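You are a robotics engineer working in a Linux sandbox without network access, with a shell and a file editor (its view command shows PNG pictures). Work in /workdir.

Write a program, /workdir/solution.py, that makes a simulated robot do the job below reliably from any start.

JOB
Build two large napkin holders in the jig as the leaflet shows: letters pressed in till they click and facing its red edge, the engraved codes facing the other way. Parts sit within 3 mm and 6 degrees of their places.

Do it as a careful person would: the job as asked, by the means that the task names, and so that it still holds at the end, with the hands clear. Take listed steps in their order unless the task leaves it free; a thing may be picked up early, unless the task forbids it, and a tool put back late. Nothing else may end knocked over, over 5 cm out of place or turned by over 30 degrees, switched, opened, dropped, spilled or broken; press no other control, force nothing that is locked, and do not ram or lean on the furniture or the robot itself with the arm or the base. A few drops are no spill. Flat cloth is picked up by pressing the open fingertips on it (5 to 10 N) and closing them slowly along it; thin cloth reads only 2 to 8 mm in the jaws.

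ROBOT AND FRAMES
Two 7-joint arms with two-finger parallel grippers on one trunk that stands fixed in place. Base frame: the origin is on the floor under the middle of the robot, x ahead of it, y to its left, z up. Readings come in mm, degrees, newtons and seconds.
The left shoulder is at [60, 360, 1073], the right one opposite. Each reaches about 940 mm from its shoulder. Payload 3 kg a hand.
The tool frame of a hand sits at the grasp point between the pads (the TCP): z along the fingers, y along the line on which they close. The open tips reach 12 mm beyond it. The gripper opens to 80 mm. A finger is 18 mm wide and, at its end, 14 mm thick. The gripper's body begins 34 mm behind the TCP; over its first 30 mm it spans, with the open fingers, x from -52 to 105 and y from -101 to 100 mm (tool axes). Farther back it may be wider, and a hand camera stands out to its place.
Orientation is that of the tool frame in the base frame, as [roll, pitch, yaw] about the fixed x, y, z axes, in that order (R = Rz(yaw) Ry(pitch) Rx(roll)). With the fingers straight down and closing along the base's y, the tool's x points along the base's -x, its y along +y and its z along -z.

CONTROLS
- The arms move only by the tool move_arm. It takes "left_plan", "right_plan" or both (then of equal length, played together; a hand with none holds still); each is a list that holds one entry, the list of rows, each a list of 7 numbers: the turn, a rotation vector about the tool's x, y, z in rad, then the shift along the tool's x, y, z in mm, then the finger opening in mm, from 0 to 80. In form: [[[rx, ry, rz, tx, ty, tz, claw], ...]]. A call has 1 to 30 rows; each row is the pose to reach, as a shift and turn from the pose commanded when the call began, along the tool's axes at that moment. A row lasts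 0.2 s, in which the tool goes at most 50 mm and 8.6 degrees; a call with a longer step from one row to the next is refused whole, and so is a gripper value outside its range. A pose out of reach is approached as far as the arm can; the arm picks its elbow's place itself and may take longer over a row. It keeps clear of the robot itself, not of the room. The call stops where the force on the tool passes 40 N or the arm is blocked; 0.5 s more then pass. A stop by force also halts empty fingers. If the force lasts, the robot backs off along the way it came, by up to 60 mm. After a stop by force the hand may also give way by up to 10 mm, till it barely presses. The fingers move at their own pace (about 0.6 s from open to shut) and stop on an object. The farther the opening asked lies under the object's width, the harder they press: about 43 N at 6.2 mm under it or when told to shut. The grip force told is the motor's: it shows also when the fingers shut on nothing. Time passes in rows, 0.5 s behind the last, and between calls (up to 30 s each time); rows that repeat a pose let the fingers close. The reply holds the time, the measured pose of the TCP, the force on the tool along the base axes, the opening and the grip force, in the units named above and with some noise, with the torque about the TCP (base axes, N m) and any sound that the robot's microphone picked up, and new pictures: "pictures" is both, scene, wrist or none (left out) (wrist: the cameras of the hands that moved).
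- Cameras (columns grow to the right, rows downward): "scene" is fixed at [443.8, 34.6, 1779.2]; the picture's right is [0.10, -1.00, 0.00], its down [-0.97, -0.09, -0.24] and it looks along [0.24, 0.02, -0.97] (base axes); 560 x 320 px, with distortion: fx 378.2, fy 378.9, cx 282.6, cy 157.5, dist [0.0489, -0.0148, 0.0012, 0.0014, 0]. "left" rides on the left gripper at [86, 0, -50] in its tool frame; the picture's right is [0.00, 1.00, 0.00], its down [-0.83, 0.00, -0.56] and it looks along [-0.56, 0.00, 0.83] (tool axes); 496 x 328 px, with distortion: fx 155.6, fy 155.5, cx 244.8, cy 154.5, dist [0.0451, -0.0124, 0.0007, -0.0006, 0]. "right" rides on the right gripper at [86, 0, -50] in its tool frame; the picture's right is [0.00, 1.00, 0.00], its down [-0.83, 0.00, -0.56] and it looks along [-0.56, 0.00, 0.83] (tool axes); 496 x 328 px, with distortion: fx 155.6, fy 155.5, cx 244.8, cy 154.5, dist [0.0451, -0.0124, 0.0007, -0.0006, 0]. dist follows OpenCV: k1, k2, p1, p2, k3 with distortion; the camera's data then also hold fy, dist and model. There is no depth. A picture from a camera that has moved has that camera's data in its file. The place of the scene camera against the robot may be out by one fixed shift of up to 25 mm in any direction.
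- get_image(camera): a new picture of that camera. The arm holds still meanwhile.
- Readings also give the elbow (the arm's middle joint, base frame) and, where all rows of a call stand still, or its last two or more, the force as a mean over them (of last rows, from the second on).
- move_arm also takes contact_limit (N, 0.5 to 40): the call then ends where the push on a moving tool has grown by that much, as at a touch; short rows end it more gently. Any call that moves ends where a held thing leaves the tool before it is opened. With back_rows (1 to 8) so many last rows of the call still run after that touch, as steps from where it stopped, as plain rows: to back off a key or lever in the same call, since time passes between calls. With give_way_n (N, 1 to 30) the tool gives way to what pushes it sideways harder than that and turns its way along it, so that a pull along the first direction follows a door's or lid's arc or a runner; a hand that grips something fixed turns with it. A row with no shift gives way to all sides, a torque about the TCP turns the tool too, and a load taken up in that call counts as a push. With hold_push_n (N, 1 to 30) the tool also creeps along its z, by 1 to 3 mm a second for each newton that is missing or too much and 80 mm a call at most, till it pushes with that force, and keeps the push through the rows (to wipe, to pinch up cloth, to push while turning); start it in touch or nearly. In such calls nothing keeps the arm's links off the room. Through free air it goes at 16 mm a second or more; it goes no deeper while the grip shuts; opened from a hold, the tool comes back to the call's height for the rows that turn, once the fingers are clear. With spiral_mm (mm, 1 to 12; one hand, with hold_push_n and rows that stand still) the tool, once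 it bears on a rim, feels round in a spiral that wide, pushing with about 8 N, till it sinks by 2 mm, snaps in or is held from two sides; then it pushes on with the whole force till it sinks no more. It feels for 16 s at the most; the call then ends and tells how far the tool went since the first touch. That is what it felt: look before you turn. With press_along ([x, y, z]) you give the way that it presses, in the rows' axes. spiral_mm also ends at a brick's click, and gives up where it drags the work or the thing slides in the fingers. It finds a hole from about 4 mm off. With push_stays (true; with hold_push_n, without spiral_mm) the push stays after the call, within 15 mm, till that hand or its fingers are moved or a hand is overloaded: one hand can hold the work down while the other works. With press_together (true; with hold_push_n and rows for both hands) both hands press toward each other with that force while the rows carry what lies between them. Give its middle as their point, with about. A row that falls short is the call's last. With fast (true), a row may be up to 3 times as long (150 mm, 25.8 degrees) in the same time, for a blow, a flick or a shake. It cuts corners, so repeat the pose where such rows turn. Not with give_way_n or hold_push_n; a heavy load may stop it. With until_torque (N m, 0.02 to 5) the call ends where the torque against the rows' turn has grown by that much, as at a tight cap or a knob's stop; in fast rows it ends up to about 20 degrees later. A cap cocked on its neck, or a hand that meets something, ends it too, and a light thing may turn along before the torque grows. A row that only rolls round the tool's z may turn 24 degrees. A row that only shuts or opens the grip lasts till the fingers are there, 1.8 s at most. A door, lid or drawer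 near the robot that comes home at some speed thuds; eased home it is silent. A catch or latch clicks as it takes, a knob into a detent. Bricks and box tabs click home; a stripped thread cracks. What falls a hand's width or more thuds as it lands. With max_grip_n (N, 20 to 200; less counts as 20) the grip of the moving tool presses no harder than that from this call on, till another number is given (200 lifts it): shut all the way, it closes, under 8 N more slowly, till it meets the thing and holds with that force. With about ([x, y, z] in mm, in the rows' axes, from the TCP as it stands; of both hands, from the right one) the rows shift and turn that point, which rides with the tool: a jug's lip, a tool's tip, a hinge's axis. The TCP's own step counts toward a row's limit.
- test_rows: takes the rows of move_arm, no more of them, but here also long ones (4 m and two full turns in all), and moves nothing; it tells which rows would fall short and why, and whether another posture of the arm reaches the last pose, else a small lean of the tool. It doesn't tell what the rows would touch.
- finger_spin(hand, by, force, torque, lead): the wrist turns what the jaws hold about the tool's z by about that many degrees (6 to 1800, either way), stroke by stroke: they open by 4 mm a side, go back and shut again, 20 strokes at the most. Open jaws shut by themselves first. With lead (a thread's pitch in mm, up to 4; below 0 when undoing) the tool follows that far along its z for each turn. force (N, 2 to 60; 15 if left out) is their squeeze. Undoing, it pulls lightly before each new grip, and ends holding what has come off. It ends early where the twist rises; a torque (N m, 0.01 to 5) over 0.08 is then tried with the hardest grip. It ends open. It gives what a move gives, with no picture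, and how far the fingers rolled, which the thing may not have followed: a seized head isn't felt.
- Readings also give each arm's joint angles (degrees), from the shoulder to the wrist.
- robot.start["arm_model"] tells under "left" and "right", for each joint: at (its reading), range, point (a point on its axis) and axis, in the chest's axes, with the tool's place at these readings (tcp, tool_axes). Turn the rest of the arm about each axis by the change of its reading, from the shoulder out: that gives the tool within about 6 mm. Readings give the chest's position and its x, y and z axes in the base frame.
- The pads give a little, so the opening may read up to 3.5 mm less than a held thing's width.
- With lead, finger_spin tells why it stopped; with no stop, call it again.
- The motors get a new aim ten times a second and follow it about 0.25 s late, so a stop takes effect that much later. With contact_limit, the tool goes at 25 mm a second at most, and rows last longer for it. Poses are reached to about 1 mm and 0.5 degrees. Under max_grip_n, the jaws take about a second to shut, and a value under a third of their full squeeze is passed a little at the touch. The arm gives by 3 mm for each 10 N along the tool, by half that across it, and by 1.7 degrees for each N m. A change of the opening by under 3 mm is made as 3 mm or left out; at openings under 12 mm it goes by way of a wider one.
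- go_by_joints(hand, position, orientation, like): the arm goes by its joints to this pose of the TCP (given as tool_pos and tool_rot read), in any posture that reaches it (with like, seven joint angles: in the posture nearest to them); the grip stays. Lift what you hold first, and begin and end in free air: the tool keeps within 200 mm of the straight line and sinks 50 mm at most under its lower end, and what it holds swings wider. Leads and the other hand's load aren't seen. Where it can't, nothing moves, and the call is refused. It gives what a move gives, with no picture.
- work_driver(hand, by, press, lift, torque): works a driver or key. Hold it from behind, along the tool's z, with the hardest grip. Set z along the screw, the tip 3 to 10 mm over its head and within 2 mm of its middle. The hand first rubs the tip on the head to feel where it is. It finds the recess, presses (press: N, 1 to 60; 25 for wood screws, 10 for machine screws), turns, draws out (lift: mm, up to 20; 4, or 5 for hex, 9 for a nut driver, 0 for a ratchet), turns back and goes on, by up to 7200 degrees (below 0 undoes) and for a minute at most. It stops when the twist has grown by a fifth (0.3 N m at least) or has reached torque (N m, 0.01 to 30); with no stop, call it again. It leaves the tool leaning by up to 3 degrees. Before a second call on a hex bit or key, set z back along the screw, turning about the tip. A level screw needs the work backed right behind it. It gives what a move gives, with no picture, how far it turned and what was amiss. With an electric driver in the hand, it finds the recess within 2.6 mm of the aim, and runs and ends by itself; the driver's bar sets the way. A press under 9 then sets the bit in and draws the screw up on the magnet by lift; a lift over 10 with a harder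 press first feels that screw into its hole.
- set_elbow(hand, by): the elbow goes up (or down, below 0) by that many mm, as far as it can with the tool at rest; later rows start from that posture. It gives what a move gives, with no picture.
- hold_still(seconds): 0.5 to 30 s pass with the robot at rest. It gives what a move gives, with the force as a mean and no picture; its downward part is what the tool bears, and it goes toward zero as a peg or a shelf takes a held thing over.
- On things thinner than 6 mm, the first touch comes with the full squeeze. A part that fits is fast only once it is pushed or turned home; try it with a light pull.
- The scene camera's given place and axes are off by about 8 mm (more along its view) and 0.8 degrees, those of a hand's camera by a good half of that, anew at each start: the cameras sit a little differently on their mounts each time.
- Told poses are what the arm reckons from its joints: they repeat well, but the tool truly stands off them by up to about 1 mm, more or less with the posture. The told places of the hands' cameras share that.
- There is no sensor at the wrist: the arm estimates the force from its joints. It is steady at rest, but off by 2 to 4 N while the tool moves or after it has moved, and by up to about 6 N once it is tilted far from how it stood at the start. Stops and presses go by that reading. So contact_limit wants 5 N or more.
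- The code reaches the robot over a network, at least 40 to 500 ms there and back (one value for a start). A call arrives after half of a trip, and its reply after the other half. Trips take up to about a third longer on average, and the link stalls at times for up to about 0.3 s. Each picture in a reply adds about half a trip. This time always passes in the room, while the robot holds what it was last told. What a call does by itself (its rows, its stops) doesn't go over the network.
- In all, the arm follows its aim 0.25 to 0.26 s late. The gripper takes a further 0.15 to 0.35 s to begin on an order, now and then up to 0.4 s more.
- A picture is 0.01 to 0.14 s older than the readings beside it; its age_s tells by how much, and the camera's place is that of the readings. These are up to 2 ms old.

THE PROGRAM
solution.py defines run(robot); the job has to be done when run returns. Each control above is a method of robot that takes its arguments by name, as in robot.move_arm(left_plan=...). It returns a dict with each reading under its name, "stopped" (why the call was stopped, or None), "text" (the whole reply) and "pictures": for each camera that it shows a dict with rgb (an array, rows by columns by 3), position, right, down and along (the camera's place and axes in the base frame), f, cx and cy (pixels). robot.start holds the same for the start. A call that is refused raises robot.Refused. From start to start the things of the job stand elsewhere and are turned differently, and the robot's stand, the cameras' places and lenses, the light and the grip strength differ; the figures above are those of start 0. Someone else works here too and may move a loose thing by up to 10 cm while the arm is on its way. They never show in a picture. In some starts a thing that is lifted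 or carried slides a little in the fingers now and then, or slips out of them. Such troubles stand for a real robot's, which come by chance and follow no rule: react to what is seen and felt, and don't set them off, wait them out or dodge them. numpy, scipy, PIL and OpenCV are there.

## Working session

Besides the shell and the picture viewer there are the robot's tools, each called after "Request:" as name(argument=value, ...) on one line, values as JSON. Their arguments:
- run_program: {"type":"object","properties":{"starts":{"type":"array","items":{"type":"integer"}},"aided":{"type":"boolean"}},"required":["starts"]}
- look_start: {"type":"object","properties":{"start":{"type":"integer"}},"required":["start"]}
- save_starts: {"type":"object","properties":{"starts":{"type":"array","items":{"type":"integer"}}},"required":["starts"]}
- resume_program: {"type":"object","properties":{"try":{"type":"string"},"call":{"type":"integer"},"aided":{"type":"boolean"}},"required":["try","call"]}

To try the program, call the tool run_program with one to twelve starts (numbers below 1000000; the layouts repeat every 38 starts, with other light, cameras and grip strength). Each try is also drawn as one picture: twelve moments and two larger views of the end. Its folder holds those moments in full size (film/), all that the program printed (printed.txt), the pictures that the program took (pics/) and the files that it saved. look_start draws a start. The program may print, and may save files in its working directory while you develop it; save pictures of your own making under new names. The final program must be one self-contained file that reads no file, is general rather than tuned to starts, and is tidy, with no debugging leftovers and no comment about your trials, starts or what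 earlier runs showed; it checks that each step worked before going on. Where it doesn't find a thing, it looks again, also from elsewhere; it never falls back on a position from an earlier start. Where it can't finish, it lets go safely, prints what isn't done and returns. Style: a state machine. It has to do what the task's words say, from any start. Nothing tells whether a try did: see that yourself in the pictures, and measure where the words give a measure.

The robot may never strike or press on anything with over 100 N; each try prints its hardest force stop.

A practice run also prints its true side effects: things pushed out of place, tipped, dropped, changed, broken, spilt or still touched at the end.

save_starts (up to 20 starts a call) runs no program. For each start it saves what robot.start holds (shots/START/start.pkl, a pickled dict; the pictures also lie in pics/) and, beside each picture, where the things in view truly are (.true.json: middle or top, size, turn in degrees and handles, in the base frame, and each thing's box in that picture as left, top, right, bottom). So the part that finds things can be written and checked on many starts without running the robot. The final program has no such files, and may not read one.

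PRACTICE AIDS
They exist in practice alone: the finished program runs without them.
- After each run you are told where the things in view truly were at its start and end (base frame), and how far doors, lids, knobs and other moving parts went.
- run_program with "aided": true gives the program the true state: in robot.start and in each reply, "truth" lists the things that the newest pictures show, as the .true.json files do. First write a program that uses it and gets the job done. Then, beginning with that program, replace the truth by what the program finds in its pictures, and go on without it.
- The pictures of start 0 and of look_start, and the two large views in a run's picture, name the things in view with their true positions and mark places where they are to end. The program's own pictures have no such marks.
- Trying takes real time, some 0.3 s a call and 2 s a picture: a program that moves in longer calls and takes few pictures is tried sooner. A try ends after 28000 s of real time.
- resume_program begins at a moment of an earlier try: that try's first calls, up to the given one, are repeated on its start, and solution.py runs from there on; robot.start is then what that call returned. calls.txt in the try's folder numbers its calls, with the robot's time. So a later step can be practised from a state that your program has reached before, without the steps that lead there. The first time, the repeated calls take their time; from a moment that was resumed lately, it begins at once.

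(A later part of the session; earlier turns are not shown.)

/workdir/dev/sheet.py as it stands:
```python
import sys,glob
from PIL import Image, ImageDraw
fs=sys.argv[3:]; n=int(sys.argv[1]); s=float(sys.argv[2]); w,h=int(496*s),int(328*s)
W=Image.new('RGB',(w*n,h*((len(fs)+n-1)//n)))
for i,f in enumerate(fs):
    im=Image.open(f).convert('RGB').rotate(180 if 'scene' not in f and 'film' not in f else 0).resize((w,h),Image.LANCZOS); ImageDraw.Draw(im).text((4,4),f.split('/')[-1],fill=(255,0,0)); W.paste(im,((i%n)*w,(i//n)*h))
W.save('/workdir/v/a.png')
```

View /workdir/v/a.png

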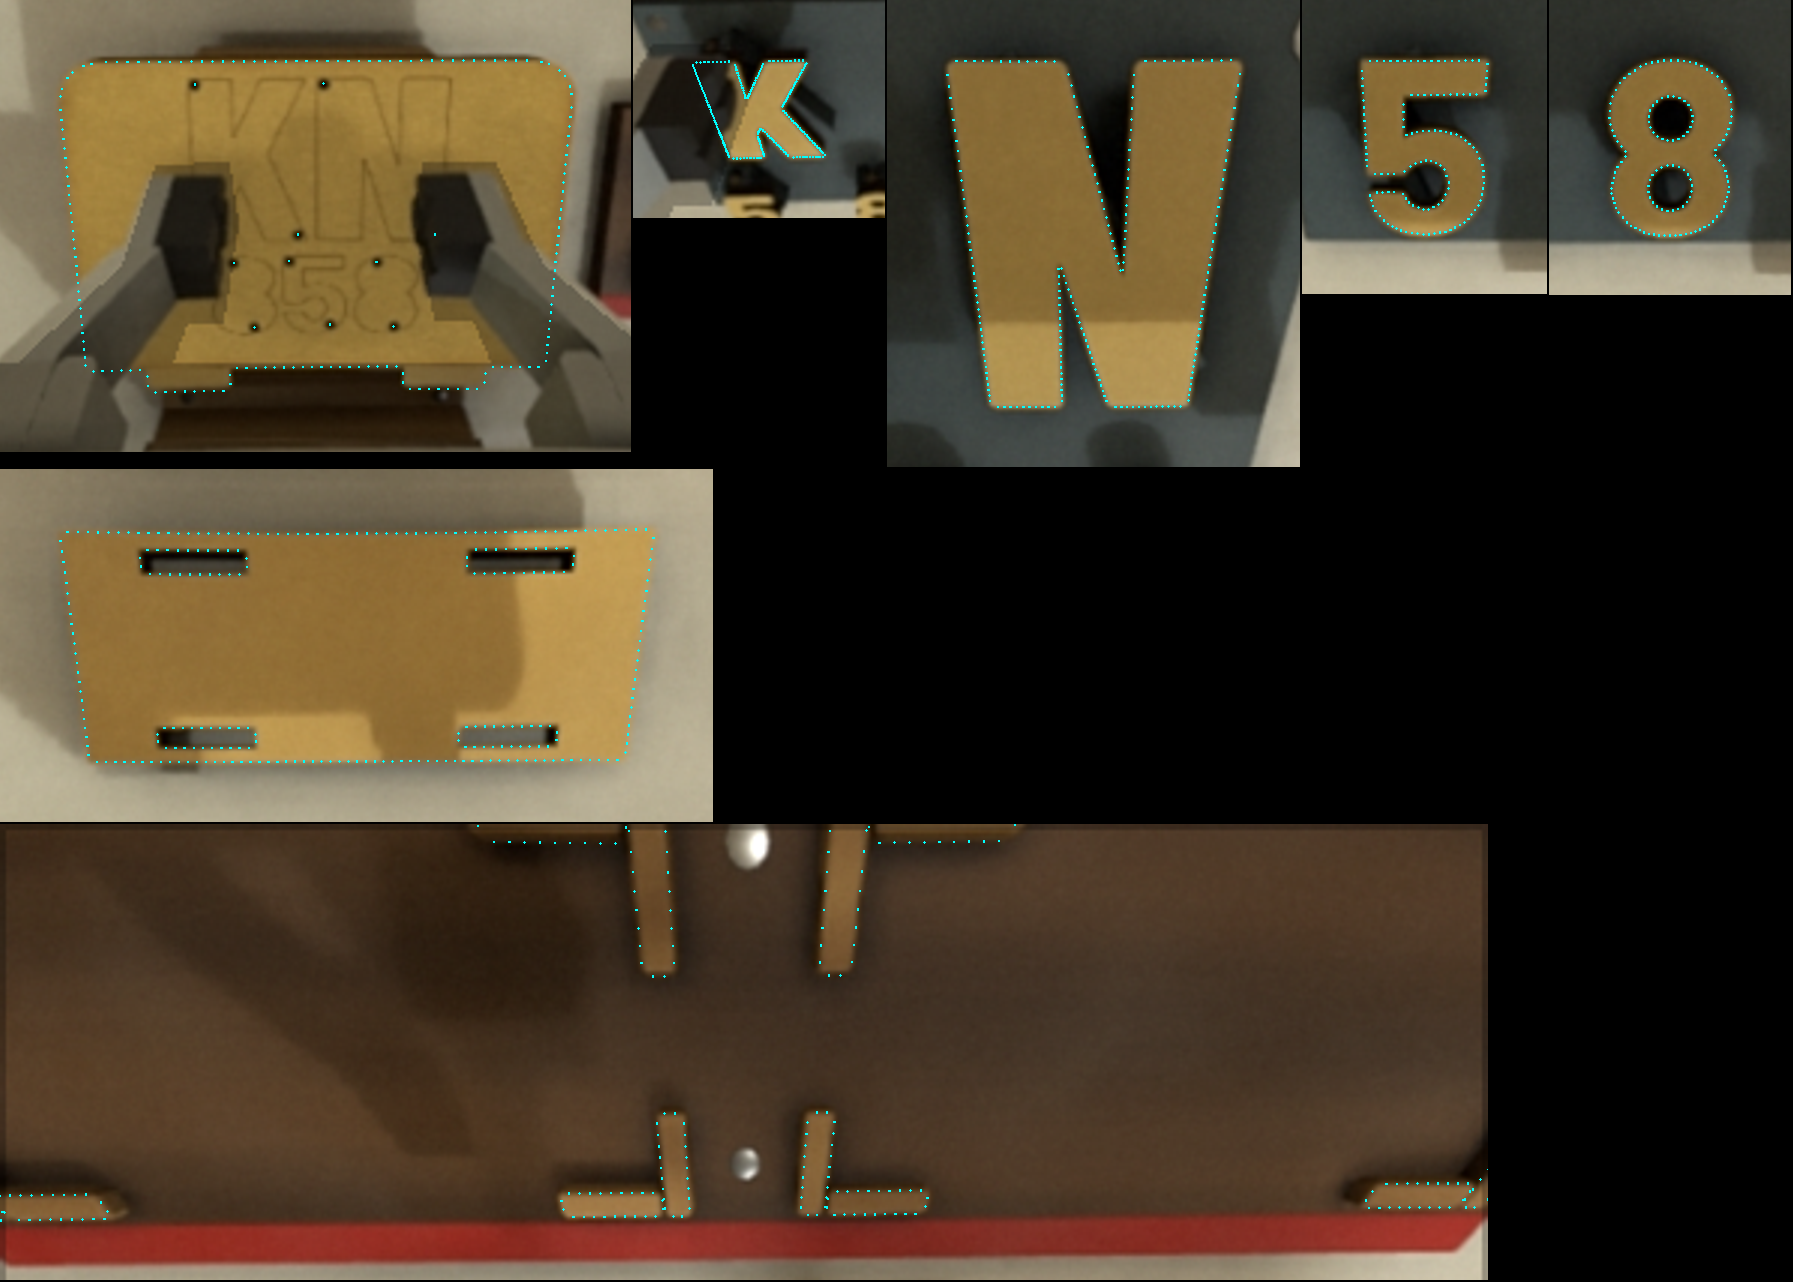

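```bash
cd /workdir && ls && cat src/1_geometry.py
```

```text
dev
pics
runs
shots
solution.py
src
start0
v
"""Builds two napkin holders in the jig, each kit with the arm on its side.

Lengths are in mm and angles in degrees. Poses are 4 x 4 matrices. The frame of a part has u to
the right and v upward as one reads it, and w out of its face, in which the origin lies. The
jig's frame has u to the right, v away from the red edge and w up from the pockets' floor.
"""
import cv2
import numpy as np
from scipy.ndimage import gaussian_filter1d, map_coordinates
from scipy.spatial.transform import Rotation


# ---------------------------------------------------------------- poses

def shift(x=0.0, y=0.0, z=0.0):
    pose = np.eye(4)
    pose[:3, 3] = x, y, z
    return pose


def turn(axes, degrees):
    pose = np.eye(4)
    pose[:3, :3] = Rotation.from_euler(axes, degrees, degrees=True).as_matrix()
    return pose


def from_vector(vector):
    """The pose of a rotation vector in degrees followed by a shift."""
    pose = shift(*vector[3:6])
    pose[:3, :3] = cv2.Rodrigues(np.radians(vector[:3]))[0]
    return pose


def to_vector(pose):
    return np.r_[Rotation.from_matrix(pose[:3, :3]).as_rotvec(degrees=True), pose[:3, 3]]


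inv = np.linalg.inv


def apply(pose, points):
    return np.asarray(points, float) @ pose[:3, :3].T + pose[:3, 3]


def gap(a, b):
    """Distance and angle between two poses."""
    vector = to_vector(inv(a) @ b)
    return np.linalg.norm(vector[3:]), np.linalg.norm(vector[:3])


def raised(pose, by):
    return shift(z=by) @ pose


def at_height(pose, z):
    return raised(pose, z - pose[2, 3])


def heading(pose):
    return np.degrees(np.arctan2(pose[1, 0], pose[0, 0]))


def levelled(pose):
    return shift(*pose[:3, 3]) @ turn('z', heading(pose))


# ---------------------------------------------------------------- the parts

def box(u, v, width, height):
    """A rectangle, clockwise."""
    return [(u + a * width / 2, v + b * height / 2) for a, b in ((-1, 1), (1, 1), (1, -1), (-1, -1))]


def oval(u, v, half_width, half_height):
    """An ellipse, counter-clockwise."""
    return [(u + half_width * np.cos(a), v + half_height * np.sin(a)) for a in np.arange(12) * np.pi / 6]


def mirrored(half):
    """A clockwise outline from its right half."""
    return list(half) + [(-u, v) for u, v in reversed(half)]


class Shape:
    """A flat face: bright inside its clockwise outlines and dark inside the others."""

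    def __init__(self, outlines, step, holes=(), margin=4.0):
        self.outlines = [np.array(outline, float) for outline in outlines]
        self.holes = np.array([(u, v, 0.0) for u, v in holes]).reshape(-1, 3)
        self.half = np.abs(np.vstack(self.outlines)).max(0)
        self.margin = margin
        points, tangents = [], []
        for outline in self.outlines:
            for a, b in zip(outline, np.roll(outline, -1, 0)):
                length = np.linalg.norm(b - a)
                inset = 0.8 if length > 5 else 0.0
                count = max(1, round((length - 2 * inset) / step))
                for t in inset + (np.arange(count) + 0.5) / count * (length - 2 * inset):
                    points.append([*(a + (b - a) * t / length), 0.0])
                    tangents.append([*((b - a) / length), 0.0])
        self.points, self.tangents = np.array(points), np.array(tangents)

    def template(self, scale, angle):
        """The face as drawn at so many pixels a mm, and the mask of it and its margin."""
        outlines = [o @ turn('z', angle)[:2, :2].T * (scale, -scale) for o in self.outlines]
        half = np.ceil(np.abs(np.vstack(outlines)).max(0) + self.margin * scale).astype(int)
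        size = 4 * (2 * half + 1)
        face = np.zeros(size[::-1], np.uint8)
        cv2.fillPoly(face, [np.round(4 * (o + half) + 1.5).astype(np.int32) for o in outlines], 255)
        face = cv2.resize(face, None, fx=0.25, fy=0.25, interpolation=cv2.INTER_AREA)
        mask = np.zeros_like(face)
        hull = cv2.convexHull(np.round(np.vstack(outlines) + half).astype(np.int32))
        cv2.fillPoly(mask, [hull], 1)
        cv2.polylines(mask, [hull], True, 1, max(1, round(2 * self.margin * scale)))
        return face.astype(np.float32) / 255, mask.astype(np.float32)


THICKNESS = 5.5                 # plates and characters
PIN_LENGTH = 4.5
FOOT_THICKNESS, FOOT_WIDTH = 9.0, 58.0
SLOT_U, SLOT_V = 42.0, 22.3
PLATE_TOP, SHOULDER, TAB_END = 55.9, -47.4, -55.9
POCKET_U = 96.0

PLATE_OUTLINE = mirrored([(63, PLATE_TOP), (69, 54.3), (73.4, 49.9), (75, 43.9), (75, SHOULDER),
                          (55.5, SHOULDER), (55.5, TAB_END), (28.5, TAB_END), (28.5, SHOULDER)])
DRILLED = Shape([PLATE_OUTLINE], 3.0, holes=[
    (-35.75, 49.1), (-5.9, 0.25), (1.85, 49.1), (36.8, 0.15), (-26.15, -9.3),
    (-20.15, -32.45), (-8.75, -8.85), (4.2, -31.65), (18.85, -9.3), (24.85, -32.45)])
ENGRAVED = Shape([PLATE_OUTLINE], 3.0)
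FOOT = Shape([box(0, 0, 150, FOOT_WIDTH)] + [
    box(a * SLOT_U, b * SLOT_V, 27.2, 5.6)[::-1] for a in (-1, 1) for b in (-1, 1)], 2.5)
FENCES = Shape([fence for p in (-POCKET_U, POCKET_U) for a in (-1, 1) for b in (-1, 1) for fence in (
    box(p + a * 64.0, b * 33.2, 24, 6), box(p + a * 79.4, b * 24.2, 6, 24))], 2.5)
LETTER_K = Shape([[(-17.3, 26.2), (-4.9, 26.2), (-4.9, 7.2), (4.1, 26.2), (17.0, 26.2), (5.4, 2.6),
                   (17.3, -26.3), (4.1, -26.3), (-3.0, -8.0), (-4.9, -11.8), (-4.9, -26.3),
                   (-17.3, -26.3)]], 1.2)
LETTER_N = Shape([[(-19.3, 26.2), (-3.8, 26.2), (5.3, -1.5), (5.3, 26.2), (19.3, 26.2), (19.3, -26.2),
                   (3.8, -26.2), (-5.3, 1.5), (-5.3, -26.2), (-19.3, -26.2)]], 1.2)
DIGIT_5 = Shape([[(-10.0, 13.85), (9.0, 13.85), (9.0, 9.3), (-3.75, 9.3), (-3.75, 3.3), (-1.1, 4.0),
                  (1.8, 4.1), (5.3, 3.4), (8.2, 1.2), (9.8, -1.9), (10.1, -4.9), (9.7, -8.0),
                  (7.6, -11.3), (4.3, -13.3), (0.3, -13.9), (-4.0, -13.3), (-7.1, -11.6), (-9.2, -8.9),
                  (-9.8, -6.0), (-4.2, -5.9), (-2.6, -8.2), (0.1, -9.3), (2.8, -8.0), (4.2, -4.8),
                  (2.9, -1.6), (0.4, -0.5), (-2.2, -1.2), (-4.1, -2.8), (-10.0, -2.8)]], 1.0)
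DIGIT_8 = Shape([mirrored([(1.5, 13.85), (4.15, 13.35), (7.4, 11.45), (9.3, 8.7), (9.65, 5.6), (8.9, 3.05),
                           (7.1, 0.7), (9.2, -1.85), (10.2, -5.45), (9.45, -8.9), (7.4, -11.65),
                           (4.3, -13.35), (1.5, -13.85)]),
                 oval(0, 5.9, 3.55, 3.3), oval(0, -5.2, 3.85, 4.05)], 1.0)
```

```bash
cd /workdir && cat src/2_vision.py && cat dev/lib.py && cat dev/base.py && cat dev/kin.py
```

```text
# ---------------------------------------------------------------- vision

class View:
    """A picture with its camera. `mount` corrects the camera's told place, in its own axes."""

    def __init__(self, picture, mount=np.eye(4), tool=None, opening=80.0):
        axes = np.array([picture['right'], picture['down'], picture['along']], float).T
        self.told = shift(*picture['position'])
        self.told[:3, :3] = Rotation.from_matrix(axes).as_matrix()
        self.mount, self.tool = mount, tool
        self.focal = np.array([picture['f'], picture.get('fy', picture['f'])])
        self.centre = np.array([picture['cx'], picture['cy']])
        self.dist = picture.get('dist', np.zeros(5))
        self.rgb = np.asarray(picture['rgb'], np.float32) / 255
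        red, green, blue = np.moveaxis(self.rgb, 2, 0)
        self.light = (red + green) / 2
        self.wood = np.minimum(red, green) - 0.8 * blue
        self.red = red - np.maximum(green, blue)
        self.free = np.zeros(red.shape, np.uint8)
        self.free[2:-2, 2:-2] = 1
        if tool is not None:
            self._mask_hand(opening)

    def _mask_hand(self, opening):
        def block(*sections):
            points = [(a * x, side * (opening / 2 + y), z) for x, ys, z in sections for y in ys for a in (-1, 1)]
            cv2.fillPoly(self.free, [cv2.convexHull(np.round(self.project(apply(self.tool, points))).astype(np.int32))], 0)

        for side in (-1, 1):
            block((9.5, (0, 14.5), 12), (9.5, (0, 14.5), -9))
            block((9.5, (7, 14.5), -9), (12, (12, 31), -36))
        self.free[int(self.project(apply(self.tool, (34, 0, -34)))[1]):] = 0

    @property
    def pose(self):
        return self.told @ self.mount

    def project(self, points, pose=None):
        """Pixels of points in the base frame; those out of sight land far outside the picture."""
        pose = self.pose if pose is None else pose
        q = (points - pose[:3, 3]) @ pose[:3, :3]
        depth = np.maximum(q[..., 2], 1.0)
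        x, y = q[..., 0] / depth, q[..., 1] / depth
        k1, k2, p1, p2 = self.dist[:4]
        r = np.minimum(x * x + y * y, 4.0)
        radial = 1 + k1 * r + k2 * r * r
        pixels = np.stack([x * radial + 2 * p1 * x * y + p2 * (r + 2 * x * x),
                           y * radial + p1 * (r + 2 * y * y) + 2 * p2 * x * y], -1) * self.focal + self.centre
        return np.where(((q[..., 2] > 1) & (r < 4))[..., None], pixels, -1e3)

    def sees(self, pixels):
        return map_coordinates(self.free, [pixels[..., 1], pixels[..., 0]], order=0) > 0

    def flatten(self, channel, plane, half, scale):
        """A channel as it lies on a plane, v upward, and where it is seen."""
        n = np.round(np.array(half) * scale).astype(int)
        u, v = np.meshgrid(np.arange(-n[0], n[0] + 1) / scale, np.arange(n[1], -n[1] - 1, -1) / scale)
        pixels = self.project(apply(plane, np.dstack([u, v, 0 * u]))).astype(np.float32)
        return cv2.remap(channel, pixels, None, cv2.INTER_LINEAR), cv2.remap(self.free, pixels, None, cv2.INTER_NEAREST) > 0

    def search(self, shape, plane, reach, angles=(0,), scale=1.0, channel='wood'):
        """Matches of a shape on a plane, within reach of its origin: (score, pose), best first."""
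        image, seen = self.flatten(getattr(self, channel), plane, [reach + np.hypot(*shape.half) + shape.margin + 2] * 2, scale)
        seen = seen.astype(np.float32)
        image = image * seen
        middle = np.array(image.shape) // 2
        n = int(reach * scale)
        window = np.s_[middle[0] - n:middle[0] + n + 1, middle[1] - n:middle[1] + n + 1]
        scores = []
        for angle in angles:
            face, mask = shape.template(scale, angle)
            face = cv2.GaussianBlur(face, (0, 0), 0.7) * mask
            count, t, tt, i, ii, it = (cv2.filter2D(a, -1, b)[window].astype(float) for a, b in (
                (seen, mask), (seen, face), (seen, face * face), (image, mask), (image * image, mask), (image, face)))
            count = np.maximum(count, 1)
            spread = np.maximum(tt - t * t / count, 0.02 * count) * (np.maximum(ii - i * i / count, 0) + 0.01 ** 2 * count)
            scores.append((it - t * i / count) / np.sqrt(spread) * np.minimum(1, count / mask.sum() / 0.8))
        best, which = np.max(scores, 0), np.argmax(scores, 0)
        matches = []
        for _ in range(4):
            row, column = np.unravel_index(best.argmax(), best.shape)
            matches.append((best[row, column], plane @ shift((column - n) / scale, (n - row) / scale) @ turn('z', angles[which[row, column]])))
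            cv2.circle(best, (int(column), int(row)), int(shape.half.min() * scale), -1.0, -1)
        return matches

    def edges(self, shape, pose, reach, channel, chosen):
        """Where the outline's points are seen: (points, pixels, normals, weights) and how many were sought."""
        points = shape.points[chosen]
        pixels = self.project(apply(pose, points))
        along = self.project(apply(pose, points + 0.5 * shape.tangents[chosen])) - pixels
        along /= np.linalg.norm(along, axis=1, keepdims=True) + 1e-9
        normals = np.c_[along[:, 1], -along[:, 0]]
        offsets = np.arange(-reach - 1.5, reach + 1.51, 0.25)
        rays = pixels[:, None] + offsets[None, :, None] * normals[:, None]
        visible = self.sees(pixels) & self.sees(pixels - 2 * normals) & self.sees(pixels + normals)
        image = getattr(self, channel)
        profile = np.mean([map_coordinates(image, np.moveaxis((rays + d * along[:, None])[..., ::-1], 2, 0), order=1, mode='nearest')
                           for d in (-0.7, 0, 0.7)], 0)
        fall = -4 * gaussian_filter1d(profile, 2.2, axis=1, order=1, mode='nearest')
        peak = 6 + (fall * np.exp(-0.5 * (offsets / (1.2 * reach)) ** 2))[:, 6:-6].argmax(1)
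        rows = np.arange(len(points))
        for _ in range(2):
            peak += np.sign(fall[rows, peak + 1] - fall[rows, peak - 1]).astype(int) * (
                np.maximum(fall[rows, peak + 1], fall[rows, peak - 1]) > fall[rows, peak])
        a, b, c = (fall[rows, peak + k] for k in (-1, 0, 1))
        offset = offsets[peak] + 0.125 * (c - a) / np.maximum(2 * b - a - c, 1e-6)
        strong = np.percentile(b[visible], 75) if visible.any() else 1.0
        found = visible & (b >= np.maximum(a, c)) & (b > max(0.012, 0.25 * strong))
        seen = pixels + offset[:, None] * normals
        return (points[found], seen[found], normals[found], np.minimum(b[found] / strong, 1)), visible.sum()

    def spots(self, points, pose, reach):
        """Where dark holes are seen, in the form of `edges`, as two marks each."""
        found, seen = [], []
        for point, pixel in zip(points, self.project(apply(pose, points))):
            radius = 1.6 * self.focal[0] / np.linalg.norm(apply(pose, point) - self.pose[:3, 3])
            n = int(reach + radius + 5)
            if not self.sees(pixel + np.array(box(0, 0, 2 * radius + 5, 2 * radius + 5))).all():
                continue
            corner = np.round(pixel) - n
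            patch = cv2.getRectSubPix(self.light, (2 * n + 1, 2 * n + 1), tuple(np.round(pixel)))
            dark = 1 - patch / np.maximum(cv2.morphologyEx(cv2.GaussianBlur(patch, (0, 0), 0.7), cv2.MORPH_CLOSE, np.ones((int(radius + 3) * 2 + 1,) * 2)), 0.02)
            grid = np.dstack(np.meshgrid(np.arange(2 * n + 1), np.arange(2 * n + 1)))
            smooth = cv2.GaussianBlur(dark, (0, 0), 0.5 * radius)
            at = grid.reshape(-1, 2)[(smooth * (np.linalg.norm(grid - n, axis=2) <= reach + 1)).argmax()]
            depth = dark[at[1], at[0]]
            if depth < 0.2:
                continue
            for _ in range(3):
                weight = np.clip(dark - 0.4 * depth, 0, None) * (np.linalg.norm(grid - at, axis=2) < radius + 2)
                at = (weight[..., None] * grid).sum((0, 1)) / weight.sum()
            found += [point] * 2
            seen += [corner + at] * 2
        return (np.reshape(found, (-1, 3)), np.reshape(seen, (-1, 2)), np.tile(np.eye(2), (len(found) // 2, 1)), np.full(len(found), 6.0))

    def misses(self, marks, pose, camera=None):
        points, pixels, normals, _ = marks
        return ((pixels - self.project(apply(pose, points), camera)) * normals).sum(1)


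def solve(misses, weights, start, spread, scale):
    """Robust least squares. `spread` is how far each unknown may be expected to lie from zero."""
    x, spread = np.array(start, float), np.asarray(spread, float)
    for _ in range(4):
        r = misses(x)
        slopes = np.array([(misses(x + step) - r) * 100 for step in np.eye(len(x)) / 100]).T
        w = weights / (1 + (r / scale) ** 2) ** 2 / 0.3 ** 2
        x -= np.linalg.solve(slopes.T @ (w[:, None] * slopes) + np.diag(spread ** -2), slopes.T @ (w * r) + x / spread ** 2)
    return x


FLAT = (0.02, 0.02, 10, 10, 10, 0.02)           # spreads: turns about and shifts along u, v, w
LYING = (0.15, 0.15, 10, 10, 10, 0.5)
FREE = (3, 3, 10, 10, 10, 4)


class Fit:
    """The pose of a shape from its edges and holes in views, and the share of them that agree."""

    def __init__(self, shape, views, guess, spread=LYING, reach=4.0, channel='wood', where=None, holes=None):
        chosen = np.ones(len(shape.points), bool) if where is None else where(shape.points, shape.tangents)
        holes = shape.holes if holes is None else holes
        x = np.zeros(7)
        for r in [r for r in (10.0, 6.0, 4.0, 2.5) if r <= reach] + [1.5, 1.5]:
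            pose = guess @ from_vector(x)
            edges, sought = zip(*(view.edges(shape, pose, r, channel, chosen) for view in views))
            spots = [view.spots(holes if r <= 4 else holes[:0], pose, r) for view in views]
            self.marks = [tuple(np.concatenate(pair) for pair in zip(e, s)) for e, s in zip(edges, spots)]
            is_edge = np.concatenate([np.r_[np.ones(len(e[0])), np.zeros(len(s[0]))] for e, s in zip(edges, spots)])

            def misses(x):
                pose = guess @ from_vector(x)
                return np.concatenate([view.misses(m, pose) for view, m in zip(views, self.marks)]) - x[6] * is_edge

            x = solve(misses, np.concatenate([m[3] for m in self.marks]), x, (*spread, 0.15), 0.5 * r)
        self.pose, self.bloom = guess @ from_vector(x), x[6]
        good = np.abs(misses(x)) < 0.7
        self.share = (good * is_edge).sum() / max(sum(sought), 0.3 * chosen.sum() * len(views))
        self.holes = int((good * (1 - is_edge)).sum()) // 2
        self.scatter = np.median(np.abs(misses(x))) if len(good) else np.inf
import glob,pickle,json,sys
from PIL import Image, ImageDraw
for f in sorted(glob.glob('/workdir/src/[1-9]_*.py')): exec(compile(open(f).read(),f,'exec'))
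np.set_printoptions(precision=2,suppress=True,linewidth=170)
def overlay(view,items,s=3,box_=None,gain=1.3):
    im=Image.fromarray(np.clip(view.rgb*255*gain*(0.75+.25*view.free[...,None]),0,255).astype(np.uint8)); im=im.resize((im.width*s,im.height*s),Image.BICUBIC); d=ImageDraw.Draw(im); allp=[]
    for shape,pose in items:
        for p in view.project(apply(pose,np.vstack([shape.points,shape.holes]))):
            x,y=(p+.5)*s; d.ellipse([x-1,y-1,x+.5,y+.5],fill=(0,255,255))
            if p[0]>-500: allp.append((x,y))
    if box_ is True and allp:
        a=np.array(allp); lo=np.maximum(a.min(0)-20*s,0); hi=np.minimum(a.max(0)+20*s,im.size); im=im.crop((*lo.astype(int),*hi.astype(int)))
    return np.array(im)
def show(rows,f='/workdir/v/a.png'):
    R=[]
    for r in rows:
        H=max(i.shape[0] for i in r); R.append(np.hstack([np.pad(i,((0,H-i.shape[0]),(0,2),(0,0))) for i in r]))
    W=max(i.shape[1] for i in R); Image.fromarray(np.vstack([np.pad(i,((0,2),(0,W-i.shape[1]),(0,0))) for i in R])).save(f)
def desc(p): return np.r_[p[:3,3],Rotation.from_matrix(p[:3,:3]).as_euler('xyz',degrees=True)]
import numpy as np, cv2, pickle, time
from scipy.spatial.transform import Rotation as Rot
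DOWN=np.diag([-1.,1.,-1.])
def rz(a): return Rot.from_euler('z',a,degrees=True).as_matrix()
def ry(a): return Rot.from_euler('y',a,degrees=True).as_matrix()
def rx(a): return Rot.from_euler('x',a,degrees=True).as_matrix()
class Arm:
    def __init__(s,robot,hand):
        s.robot=robot; s.hand=hand; s.claw=float(np.clip(robot.start[hand+'_gripper_width'],0,80)); s.read(robot.start)
    def read(s,r):
        h=s.hand; s.r=r
        s.p=np.array(r[h+'_tool_pos']); s.R=Rot.from_euler('xyz',r[h+'_tool_rot'],degrees=True).as_matrix()
        s.F=np.array(r[h+'_ft_force']); s.w=r[h+'_gripper_width']; s.q=r[h+'_joint angles']; s.T=np.array(r[h+'_ft_torque'])
    def rows(s,p,R,claw,v=40,w=7,hold=0,n=None):
        rv=Rot.from_matrix(s.R.T@R).as_rotvec(); t=s.R.T@(np.array(p,float)-s.p)
        n=n or max(1,int(np.ceil(max(np.linalg.norm(t)/v,np.degrees(np.linalg.norm(rv))/w))))
        rows=[[*(rv*k/n),*(t*k/n),claw] for k in range(1,n+1)]
        return [[float(x) for x in r] for r in rows+[rows[-1]]*hold]
    def go(s,p=None,R=None,claw=None,v=40,w=7,hold=0,n=None,say=True,**kw):
        p=s.p if p is None else np.array(p,float); R=s.R if R is None else R
        if claw is not None: s.claw=claw
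        rows=s.rows(p,R,s.claw,v,w,hold,n)
        while len(rows)>30:
            s.read(s.robot.move_arm(**{s.hand+'_plan':[rows[:25]]})); rows=s.rows(p,R,s.claw,v,w,hold)
        r=s.robot.move_arm(**{s.hand+'_plan':[rows]},**kw); s.read(r)
        if say: print(s.hand,'t',r['time_s'],'aim',np.round(p,1),'err',np.round(s.p-p,1),'rot',np.round(np.degrees(Rot.from_matrix(s.R@R.T).as_rotvec()),2),'F',s.F,'w',s.w,'q',s.q,'stop',r['stopped'])
        return r
    def pic(s):
        r=s.robot.get_image(camera=s.hand); return r['pictures'][s.hand]
    def cam_at(s,c,R,**kw):
        s.go(np.array(c,float)-R@np.array([86,0,-50.]),R,**kw); return s.pic()
import numpy as np
from scipy.spatial.transform import Rotation as Rot
def wrist_dist(hand,p,R):
    S=np.array([60,360 if hand=='left' else -360,1073.]); z=R[:,2]; v=np.array(p)-207*z-S; a=v@z; b=np.sqrt(v@v-a*a)
    return np.hypot(a,b-88)
```

View /workdir/start0/pics/000_scene.png

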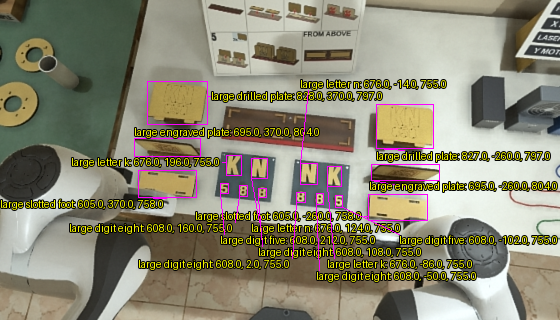

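```bash
cd /workdir && ls runs runs/010* runs/010*/pics | head -100; ls dev v; cat dev/t1.py; cat shots/36/pics/*scene.true.json | head -c 5000
```

```text
runs:
003_start4
004_start33
005_start36
006_start36
007_start36
008_start36
009_start36
010_start36

runs/010_start36:
calls.txt
film
film.png
pics
printed.txt
solution.py

runs/010_start36/pics:
000_left.json
000_left.png
000_right.json
000_right.png
000_scene.json
000_scene.png
dev:
ba.py
base.py
cam.py
chars_mean.pkl
d36.py
e1.py
e2.py
e3.py
e4.py
e5.py
kin.py
lib.py
log36.pkl
plate_mean.npy
reach.py
shapes.py
sheet.py
t1.py
trace.py
x36.npy

v:
a.png
b.png
m0.png
m1.png
m2.png
m3.png
exec(open('/workdir/dev/lib.py').read())
import time
log=pickle.load(open('/workdir/dev/log36.pkl','rb')); M=from_vector(np.load('/workdir/dev/x36.npy'))
def V(i):
    l=log[i]; T=shift(*l['p']); T[:3,:3]=l['R']; return View(l['cam'],M,T,l['w'])
P=lambda x,y,z: shift(x,y,z)@turn('z',-90)
ims=[]
for sh,g,ids,kw in [(DRILLED,P(728,270,799.3),(0,5,11,14,15,47),{}),(LETTER_K,P(576,96,760),(20,21,22,38,39),{}),(LETTER_N,P(576,24,760),(23,25),{}),(DIGIT_5,P(508,112,760),(26,27,28),{}),(DIGIT_8,P(508,60,760),(29,30,31),{}),(FOOT,P(505,270,763),(35,36,37),{}),(FENCES,P(705,-45,752),(38,39,40,41),{})]:
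    for i in ids:
        v=V(i); t=time.time(); m=v.search(sh,g,60,angles=(-10,0,10)); t1=time.time(); f=Fit(sh,[v],m[0][1],FREE,**kw)
        print(i,np.round([a[0] for a in m[:3]],2),desc(f.pose),'bloom %.2f share %.2f holes %d sc %.2f'%(f.bloom,f.share,f.holes,f.scatter),'%.2f %.2f'%(t1-t,time.time()-t1))
    ims.append(overlay(v,[(sh,f.pose)],3,True))
show([ims[:5],ims[5:6],ims[6:]])
{"time_s": 0.0, "things": [{"name": "large slotted foot", "centre": [505.0, 270.0, 758.0], "size": [150.0, 58.0, 9.0], "yaw": -90.0, "tilt": 0, "foot_top_z": [754.0, 763.0], "box": [217, 195, 233, 221]}, {"name": "large engraved plate", "centre": [595.0, 270.0, 804.0], "size": [150.0, 112.0, 6.0], "yaw": -90.0, "tilt": 90, "foot_top_z": [748.0, 860.0], "box": [168, 192, 186, 210]}, {"name": "large drilled plate", "centre": [728.0, 270.0, 797.0], "size": [150.0, 112.0, 6.0], "yaw": -90.0, "tilt": 0, "foot_top_z": [794.0, 799.0]}, {"name": "large slotted foot", "centre": [505.0, -360.0, 758.0], "size": [150.0, 58.0, 9.0], "yaw": -90.0, "tilt": 0, "foot_top_z": [754.0, 763.0], "box": [318, 87, 355, 122]}, {"name": "large engraved plate", "centre": [595.0, -360.0, 804.0], "size": [150.0, 112.0, 6.0], "yaw": -90.0, "tilt": 90, "foot_top_z": [748.0, 860.0], "box": [307, 69, 332, 102]}, {"name": "large drilled plate", "centre": [728.0, -360.0, 797.0], "size": [150.0, 112.0, 6.0], "yaw": -90.0, "tilt": 0, "foot_top_z": [794.0, 799.0], "box": [276, 42, 320, 82]}, {"name": "large letter k", "centre": [576.0, 96.0, 755.0], "size": [34.0, 52.0, 10.0], "yaw": -90.0, "tilt": 0, "foot_top_z": [750.0, 761.0], "box": [229, 161, 245, 177]}, {"name": "large letter n", "centre": [576.0, 24.0, 755.0], "size": [39.0, 52.0, 10.0], "yaw": -90.0, "tilt": 0, "foot_top_z": [750.0, 760.0], "box": [242, 147, 259, 164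]}, {"name": "large digit eight", "centre": [508.0, 60.0, 755.0], "size": [20.0, 28.0, 10.0], "yaw": -90.0, "tilt": 0, "foot_top_z": [750.0, 760.0], "box": [252, 171, 259, 178]}, {"name": "large digit five", "centre": [508.0, 112.0, 755.0], "size": [20.0, 27.0, 10.0], "yaw": -90.0, "tilt": 0, "foot_top_z": [750.0, 760.0], "box": [241, 180, 249, 188]}, {"name": "large digit eight", "centre": [508.0, 8.0, 755.0], "size": [20.0, 28.0, 10.0], "yaw": -90.0, "tilt": 0, "foot_top_z": [750.0, 760.0], "box": [262, 162, 270, 170]}, {"name": "large letter k", "centre": [576.0, -186.0, 755.0], "size": [34.0, 52.0, 10.0], "yaw": -90.0, "tilt": 0, "foot_top_z": [750.0, 761.0], "box": [284, 113, 300, 128]}, {"name": "large letter n", "centre": [576.0, -114.0, 755.0], "size": [39.0, 52.0, 10.0], "yaw": -90.0, "tilt": 0, "foot_top_z": [750.0, 760.0], "box": [270, 124, 287, 140]}, {"name": "large digit eight", "centre": [508.0, -98.0, 755.0], "size": [20.0, 28.0, 10.0], "yaw": -90.0, "tilt": 0, "foot_top_z": [750.0, 760.0], "box": [284, 144, 291, 151]}, {"name": "large digit five", "centre": [508.0, -202.0, 755.0], "size": [20.0, 27.0, 10.0], "yaw": -90.0, "tilt": 0, "foot_top_z": [750.0, 760.0], "box": [303, 125, 311, 133]}, {"name": "large digit eight", "centre": [508.0, -150.0, 755.0], "size": [20.0, 28.0, 10.0], "yaw": -90.0, "tilt": 0, "foot_top_z": [750.0, 760.0], "box": [294, 135, 301, 142]}]}
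```

```bash
cd /workdir && ls runs/003_start4/pics runs/004_start33/pics runs/005_start36/pics | head -80; cat dev/e1.py; cat dev/cam.py
```

```text
runs/003_start4/pics:
000_left.json
000_left.png
000_right.json
000_right.png
000_scene.json
000_scene.png

runs/004_start33/pics:
000_left.json
000_left.png
000_right.json
000_right.png
000_scene.json
000_scene.png
003_left.json
003_left.png
006_left.json
006_left.png
008_left.json
008_left.png
010_left.json
010_left.png
013_left.json
013_left.png
015_left.json
015_left.png
017_left.json
017_left.png

runs/005_start36/pics:
000_left.json
000_left.png
000_right.json
000_right.png
000_scene.json
000_scene.png
003_left.json
003_left.png
006_left.json
006_left.png
008_left.json
008_left.png
010_left.json
010_left.png
014_left.json
014_left.png
016_left.json
016_left.png
019_left.json
019_left.png
021_left.json
021_left.png
023_left.json
023_left.png
026_left.json
026_left.png
031_left.json
031_left.png
033_left.json
033_left.png
035_left.json
035_left.png
038_left.json
038_left.png
040_left.json
040_left.png
044_left.json
044_left.png
046_left.json
046_left.png
048_left.json
048_left.png
054_left.json
054_left.png
056_left.json
056_left.png
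058_left.json
058_left.png
061_left.json
def run(robot):
    L=Arm(robot,'left'); R=Arm(robot,'right')
    R.go([480,-350,1050],DOWN)
    for c,a in [((700,30,1050),-20),((780,130,1000),-20),((790,20,1000),-20),((800,-80,1000),-20),((780,130,930),-20),((790,20,930),-20),((800,-80,930),-20)]:
        L.cam_at(c,ry(a)@DOWN,contact_limit=None) if 0 else L.cam_at(c,ry(a)@DOWN)
    print(L.r['text'])
import numpy as np, cv2, json, pickle
from PIL import Image
def load(path):
    c=json.load(open(path.replace('.png','.json')))
    c={k:(np.array(v) if isinstance(v,list) else v) for k,v in c.items()}
    c['rgb']=np.array(Image.open(path).convert('RGB'))
    return c
def K(c): return np.array([[c['f'],0,c['cx']],[0,c['fy'],c['cy']],[0,0,1.]])
def Rc(c): return np.array([c['right'],c['down'],c['along']])
def proj(c,P):
    P=np.asarray(P,float); q=(P-c['position'])@Rc(c).T
    x=q[...,0]/q[...,2]; y=q[...,1]/q[...,2]; k1,k2,p1,p2,k3=c['dist']; r=x*x+y*y; d=1+k1*r+k2*r*r
    return np.stack([c['f']*(x*d+2*p1*x*y+p2*(r+2*x*x))+c['cx'], c['fy']*(y*d+p1*(r+2*y*y)+2*p2*x*y)+c['cy']],-1)
def ray(c,uv):
    p=cv2.undistortPointsIter(np.array(uv,float).reshape(-1,1,2),K(c),np.array(c['dist'],float),None,None,(3,30,1e-9)).reshape(-1,2)
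    return np.c_[p,np.ones(len(p))]@Rc(c)
def onz(c,uv,z):
    d=ray(c,uv); return c['position']+d*((z-c['position'][2])/d[:,2])[:,None]
def rect(c,o,ex,ey,w,h,s,interp=cv2.INTER_CUBIC):
    """plane view: o centre, ex image right, ey image down, w,h mm, s px/mm"""
    u=(np.arange(int(w*s))+.5)/s-w/2; v=(np.arange(int(h*s))+.5)/s-h/2
    P=np.array(o,float)+u[None,:,None]*np.array(ex,float)+v[:,None,None]*np.array(ey,float)
    m=proj(c,P).astype(np.float32)
    return cv2.remap(c['rgb'],m[...,0],m[...,1],interp)
def tri(cs,uvs):
    A=np.zeros((3,3));b=np.zeros(3)
    for c,uv in zip(cs,uvs):
        d=ray(c,[uv])[0];d/=np.linalg.norm(d);M=np.eye(3)-np.outer(d,d);A+=M;b+=M@c['position']
    return np.linalg.solve(A,b)
def grid(im,w,h,s,step=10):
    from PIL import ImageDraw
    im=Image.fromarray(im); d=ImageDraw.Draw(im)
    for u in range(-int(w/2)//step*step,int(w/2)+1,step):
        x=(u+w/2)*s; d.line([x,0,x,8],fill=(0,255,255)); d.text((x+2,8),str(u),fill=(0,255,255))
        for v in range(-int(h/2)//step*step,int(h/2)+1,step):
            y=(v+h/2)*s; d.ellipse([x-1,y-1,x+1,y+1],fill=(0,255,255))
    for v in range(-int(h/2)//step*step,int(h/2)+1,step):
        y=(v+h/2)*s; d.text((2,y),str(-v),fill=(0,255,255))
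    return np.array(im)
def top(c,o,w,h,s,g=True,gain=1.5):
    im=np.clip(rect(c,o,(0,-1,0),(-1,0,0),w,h,s)*gain,0,255).astype(np.uint8)
    return grid(im,w,h,s) if g else im
def show(rows,f='/workdir/v/a.png'):
    R=[]
    for r in rows:
        H=max(i.shape[0] for i in r); R.append(np.hstack([np.pad(i,((0,H-i.shape[0]),(0,0),(0,0))) for i in r]))
    W=max(i.shape[1] for i in R); Image.fromarray(np.vstack([np.pad(i,((0,0),(0,W-i.shape[1]),(0,0))) for i in R])).save(f)
from scipy.spatial.transform import Rotation as Rot
def fix(c,x):
    """x: rot vec (deg) and shift (mm) in camera axes"""
    R=Rc(c); U,_,Vt=np.linalg.svd(R); R=U@Vt
    R2=Rot.from_rotvec(np.radians(x[:3])).as_matrix().T@R
    d=dict(c); d['right'],d['down'],d['along']=R2; d['position']=c['position']+np.array(x[3:6])@R
    return d
def lin(rgb): return (rgb.astype(np.float32)/255)**2.2
def blob(c,uv,rad,gam=1.0):
    g=(c['rgb'][...,:2].astype(np.float32).mean(2)/255)**gam
    u,v=np.round(uv).astype(int); r=int(rad*2.2+4)
    if u<r or v<r or u>=496-r or v>=328-r: return None
    w=cv2.GaussianBlur(g,(0,0),rad*.5)[v-r:v+r+1,u-r:u+r+1]; j,i=np.unravel_index(w.argmin(),w.shape); cu,cv=u-r+i,v-r+j
    yy,xx=np.mgrid[:328,:496]
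    for _ in range(5):
        d=np.hypot(xx-cu,yy-cv); bg=np.median(g[(d>rad+2)&(d<rad+4)]); m=d<rad+2
        a=1-g/bg; pk=a[m].max(); wt=np.clip(a-.3*pk,0,None)*m
        cu,cv=(wt*xx).sum()/wt.sum(),(wt*yy).sum()/wt.sum()
    return np.array([cu,cv]) if pk>.4 else None
```

```bash
cd /workdir && python3 dev/sheet.py 2 2 runs/004_start33/pics/008_left.png runs/004_start33/pics/010_left.png runs/004_start33/pics/013_left.png runs/004_start33/pics/015_left.png
```

```text
(no output)
```

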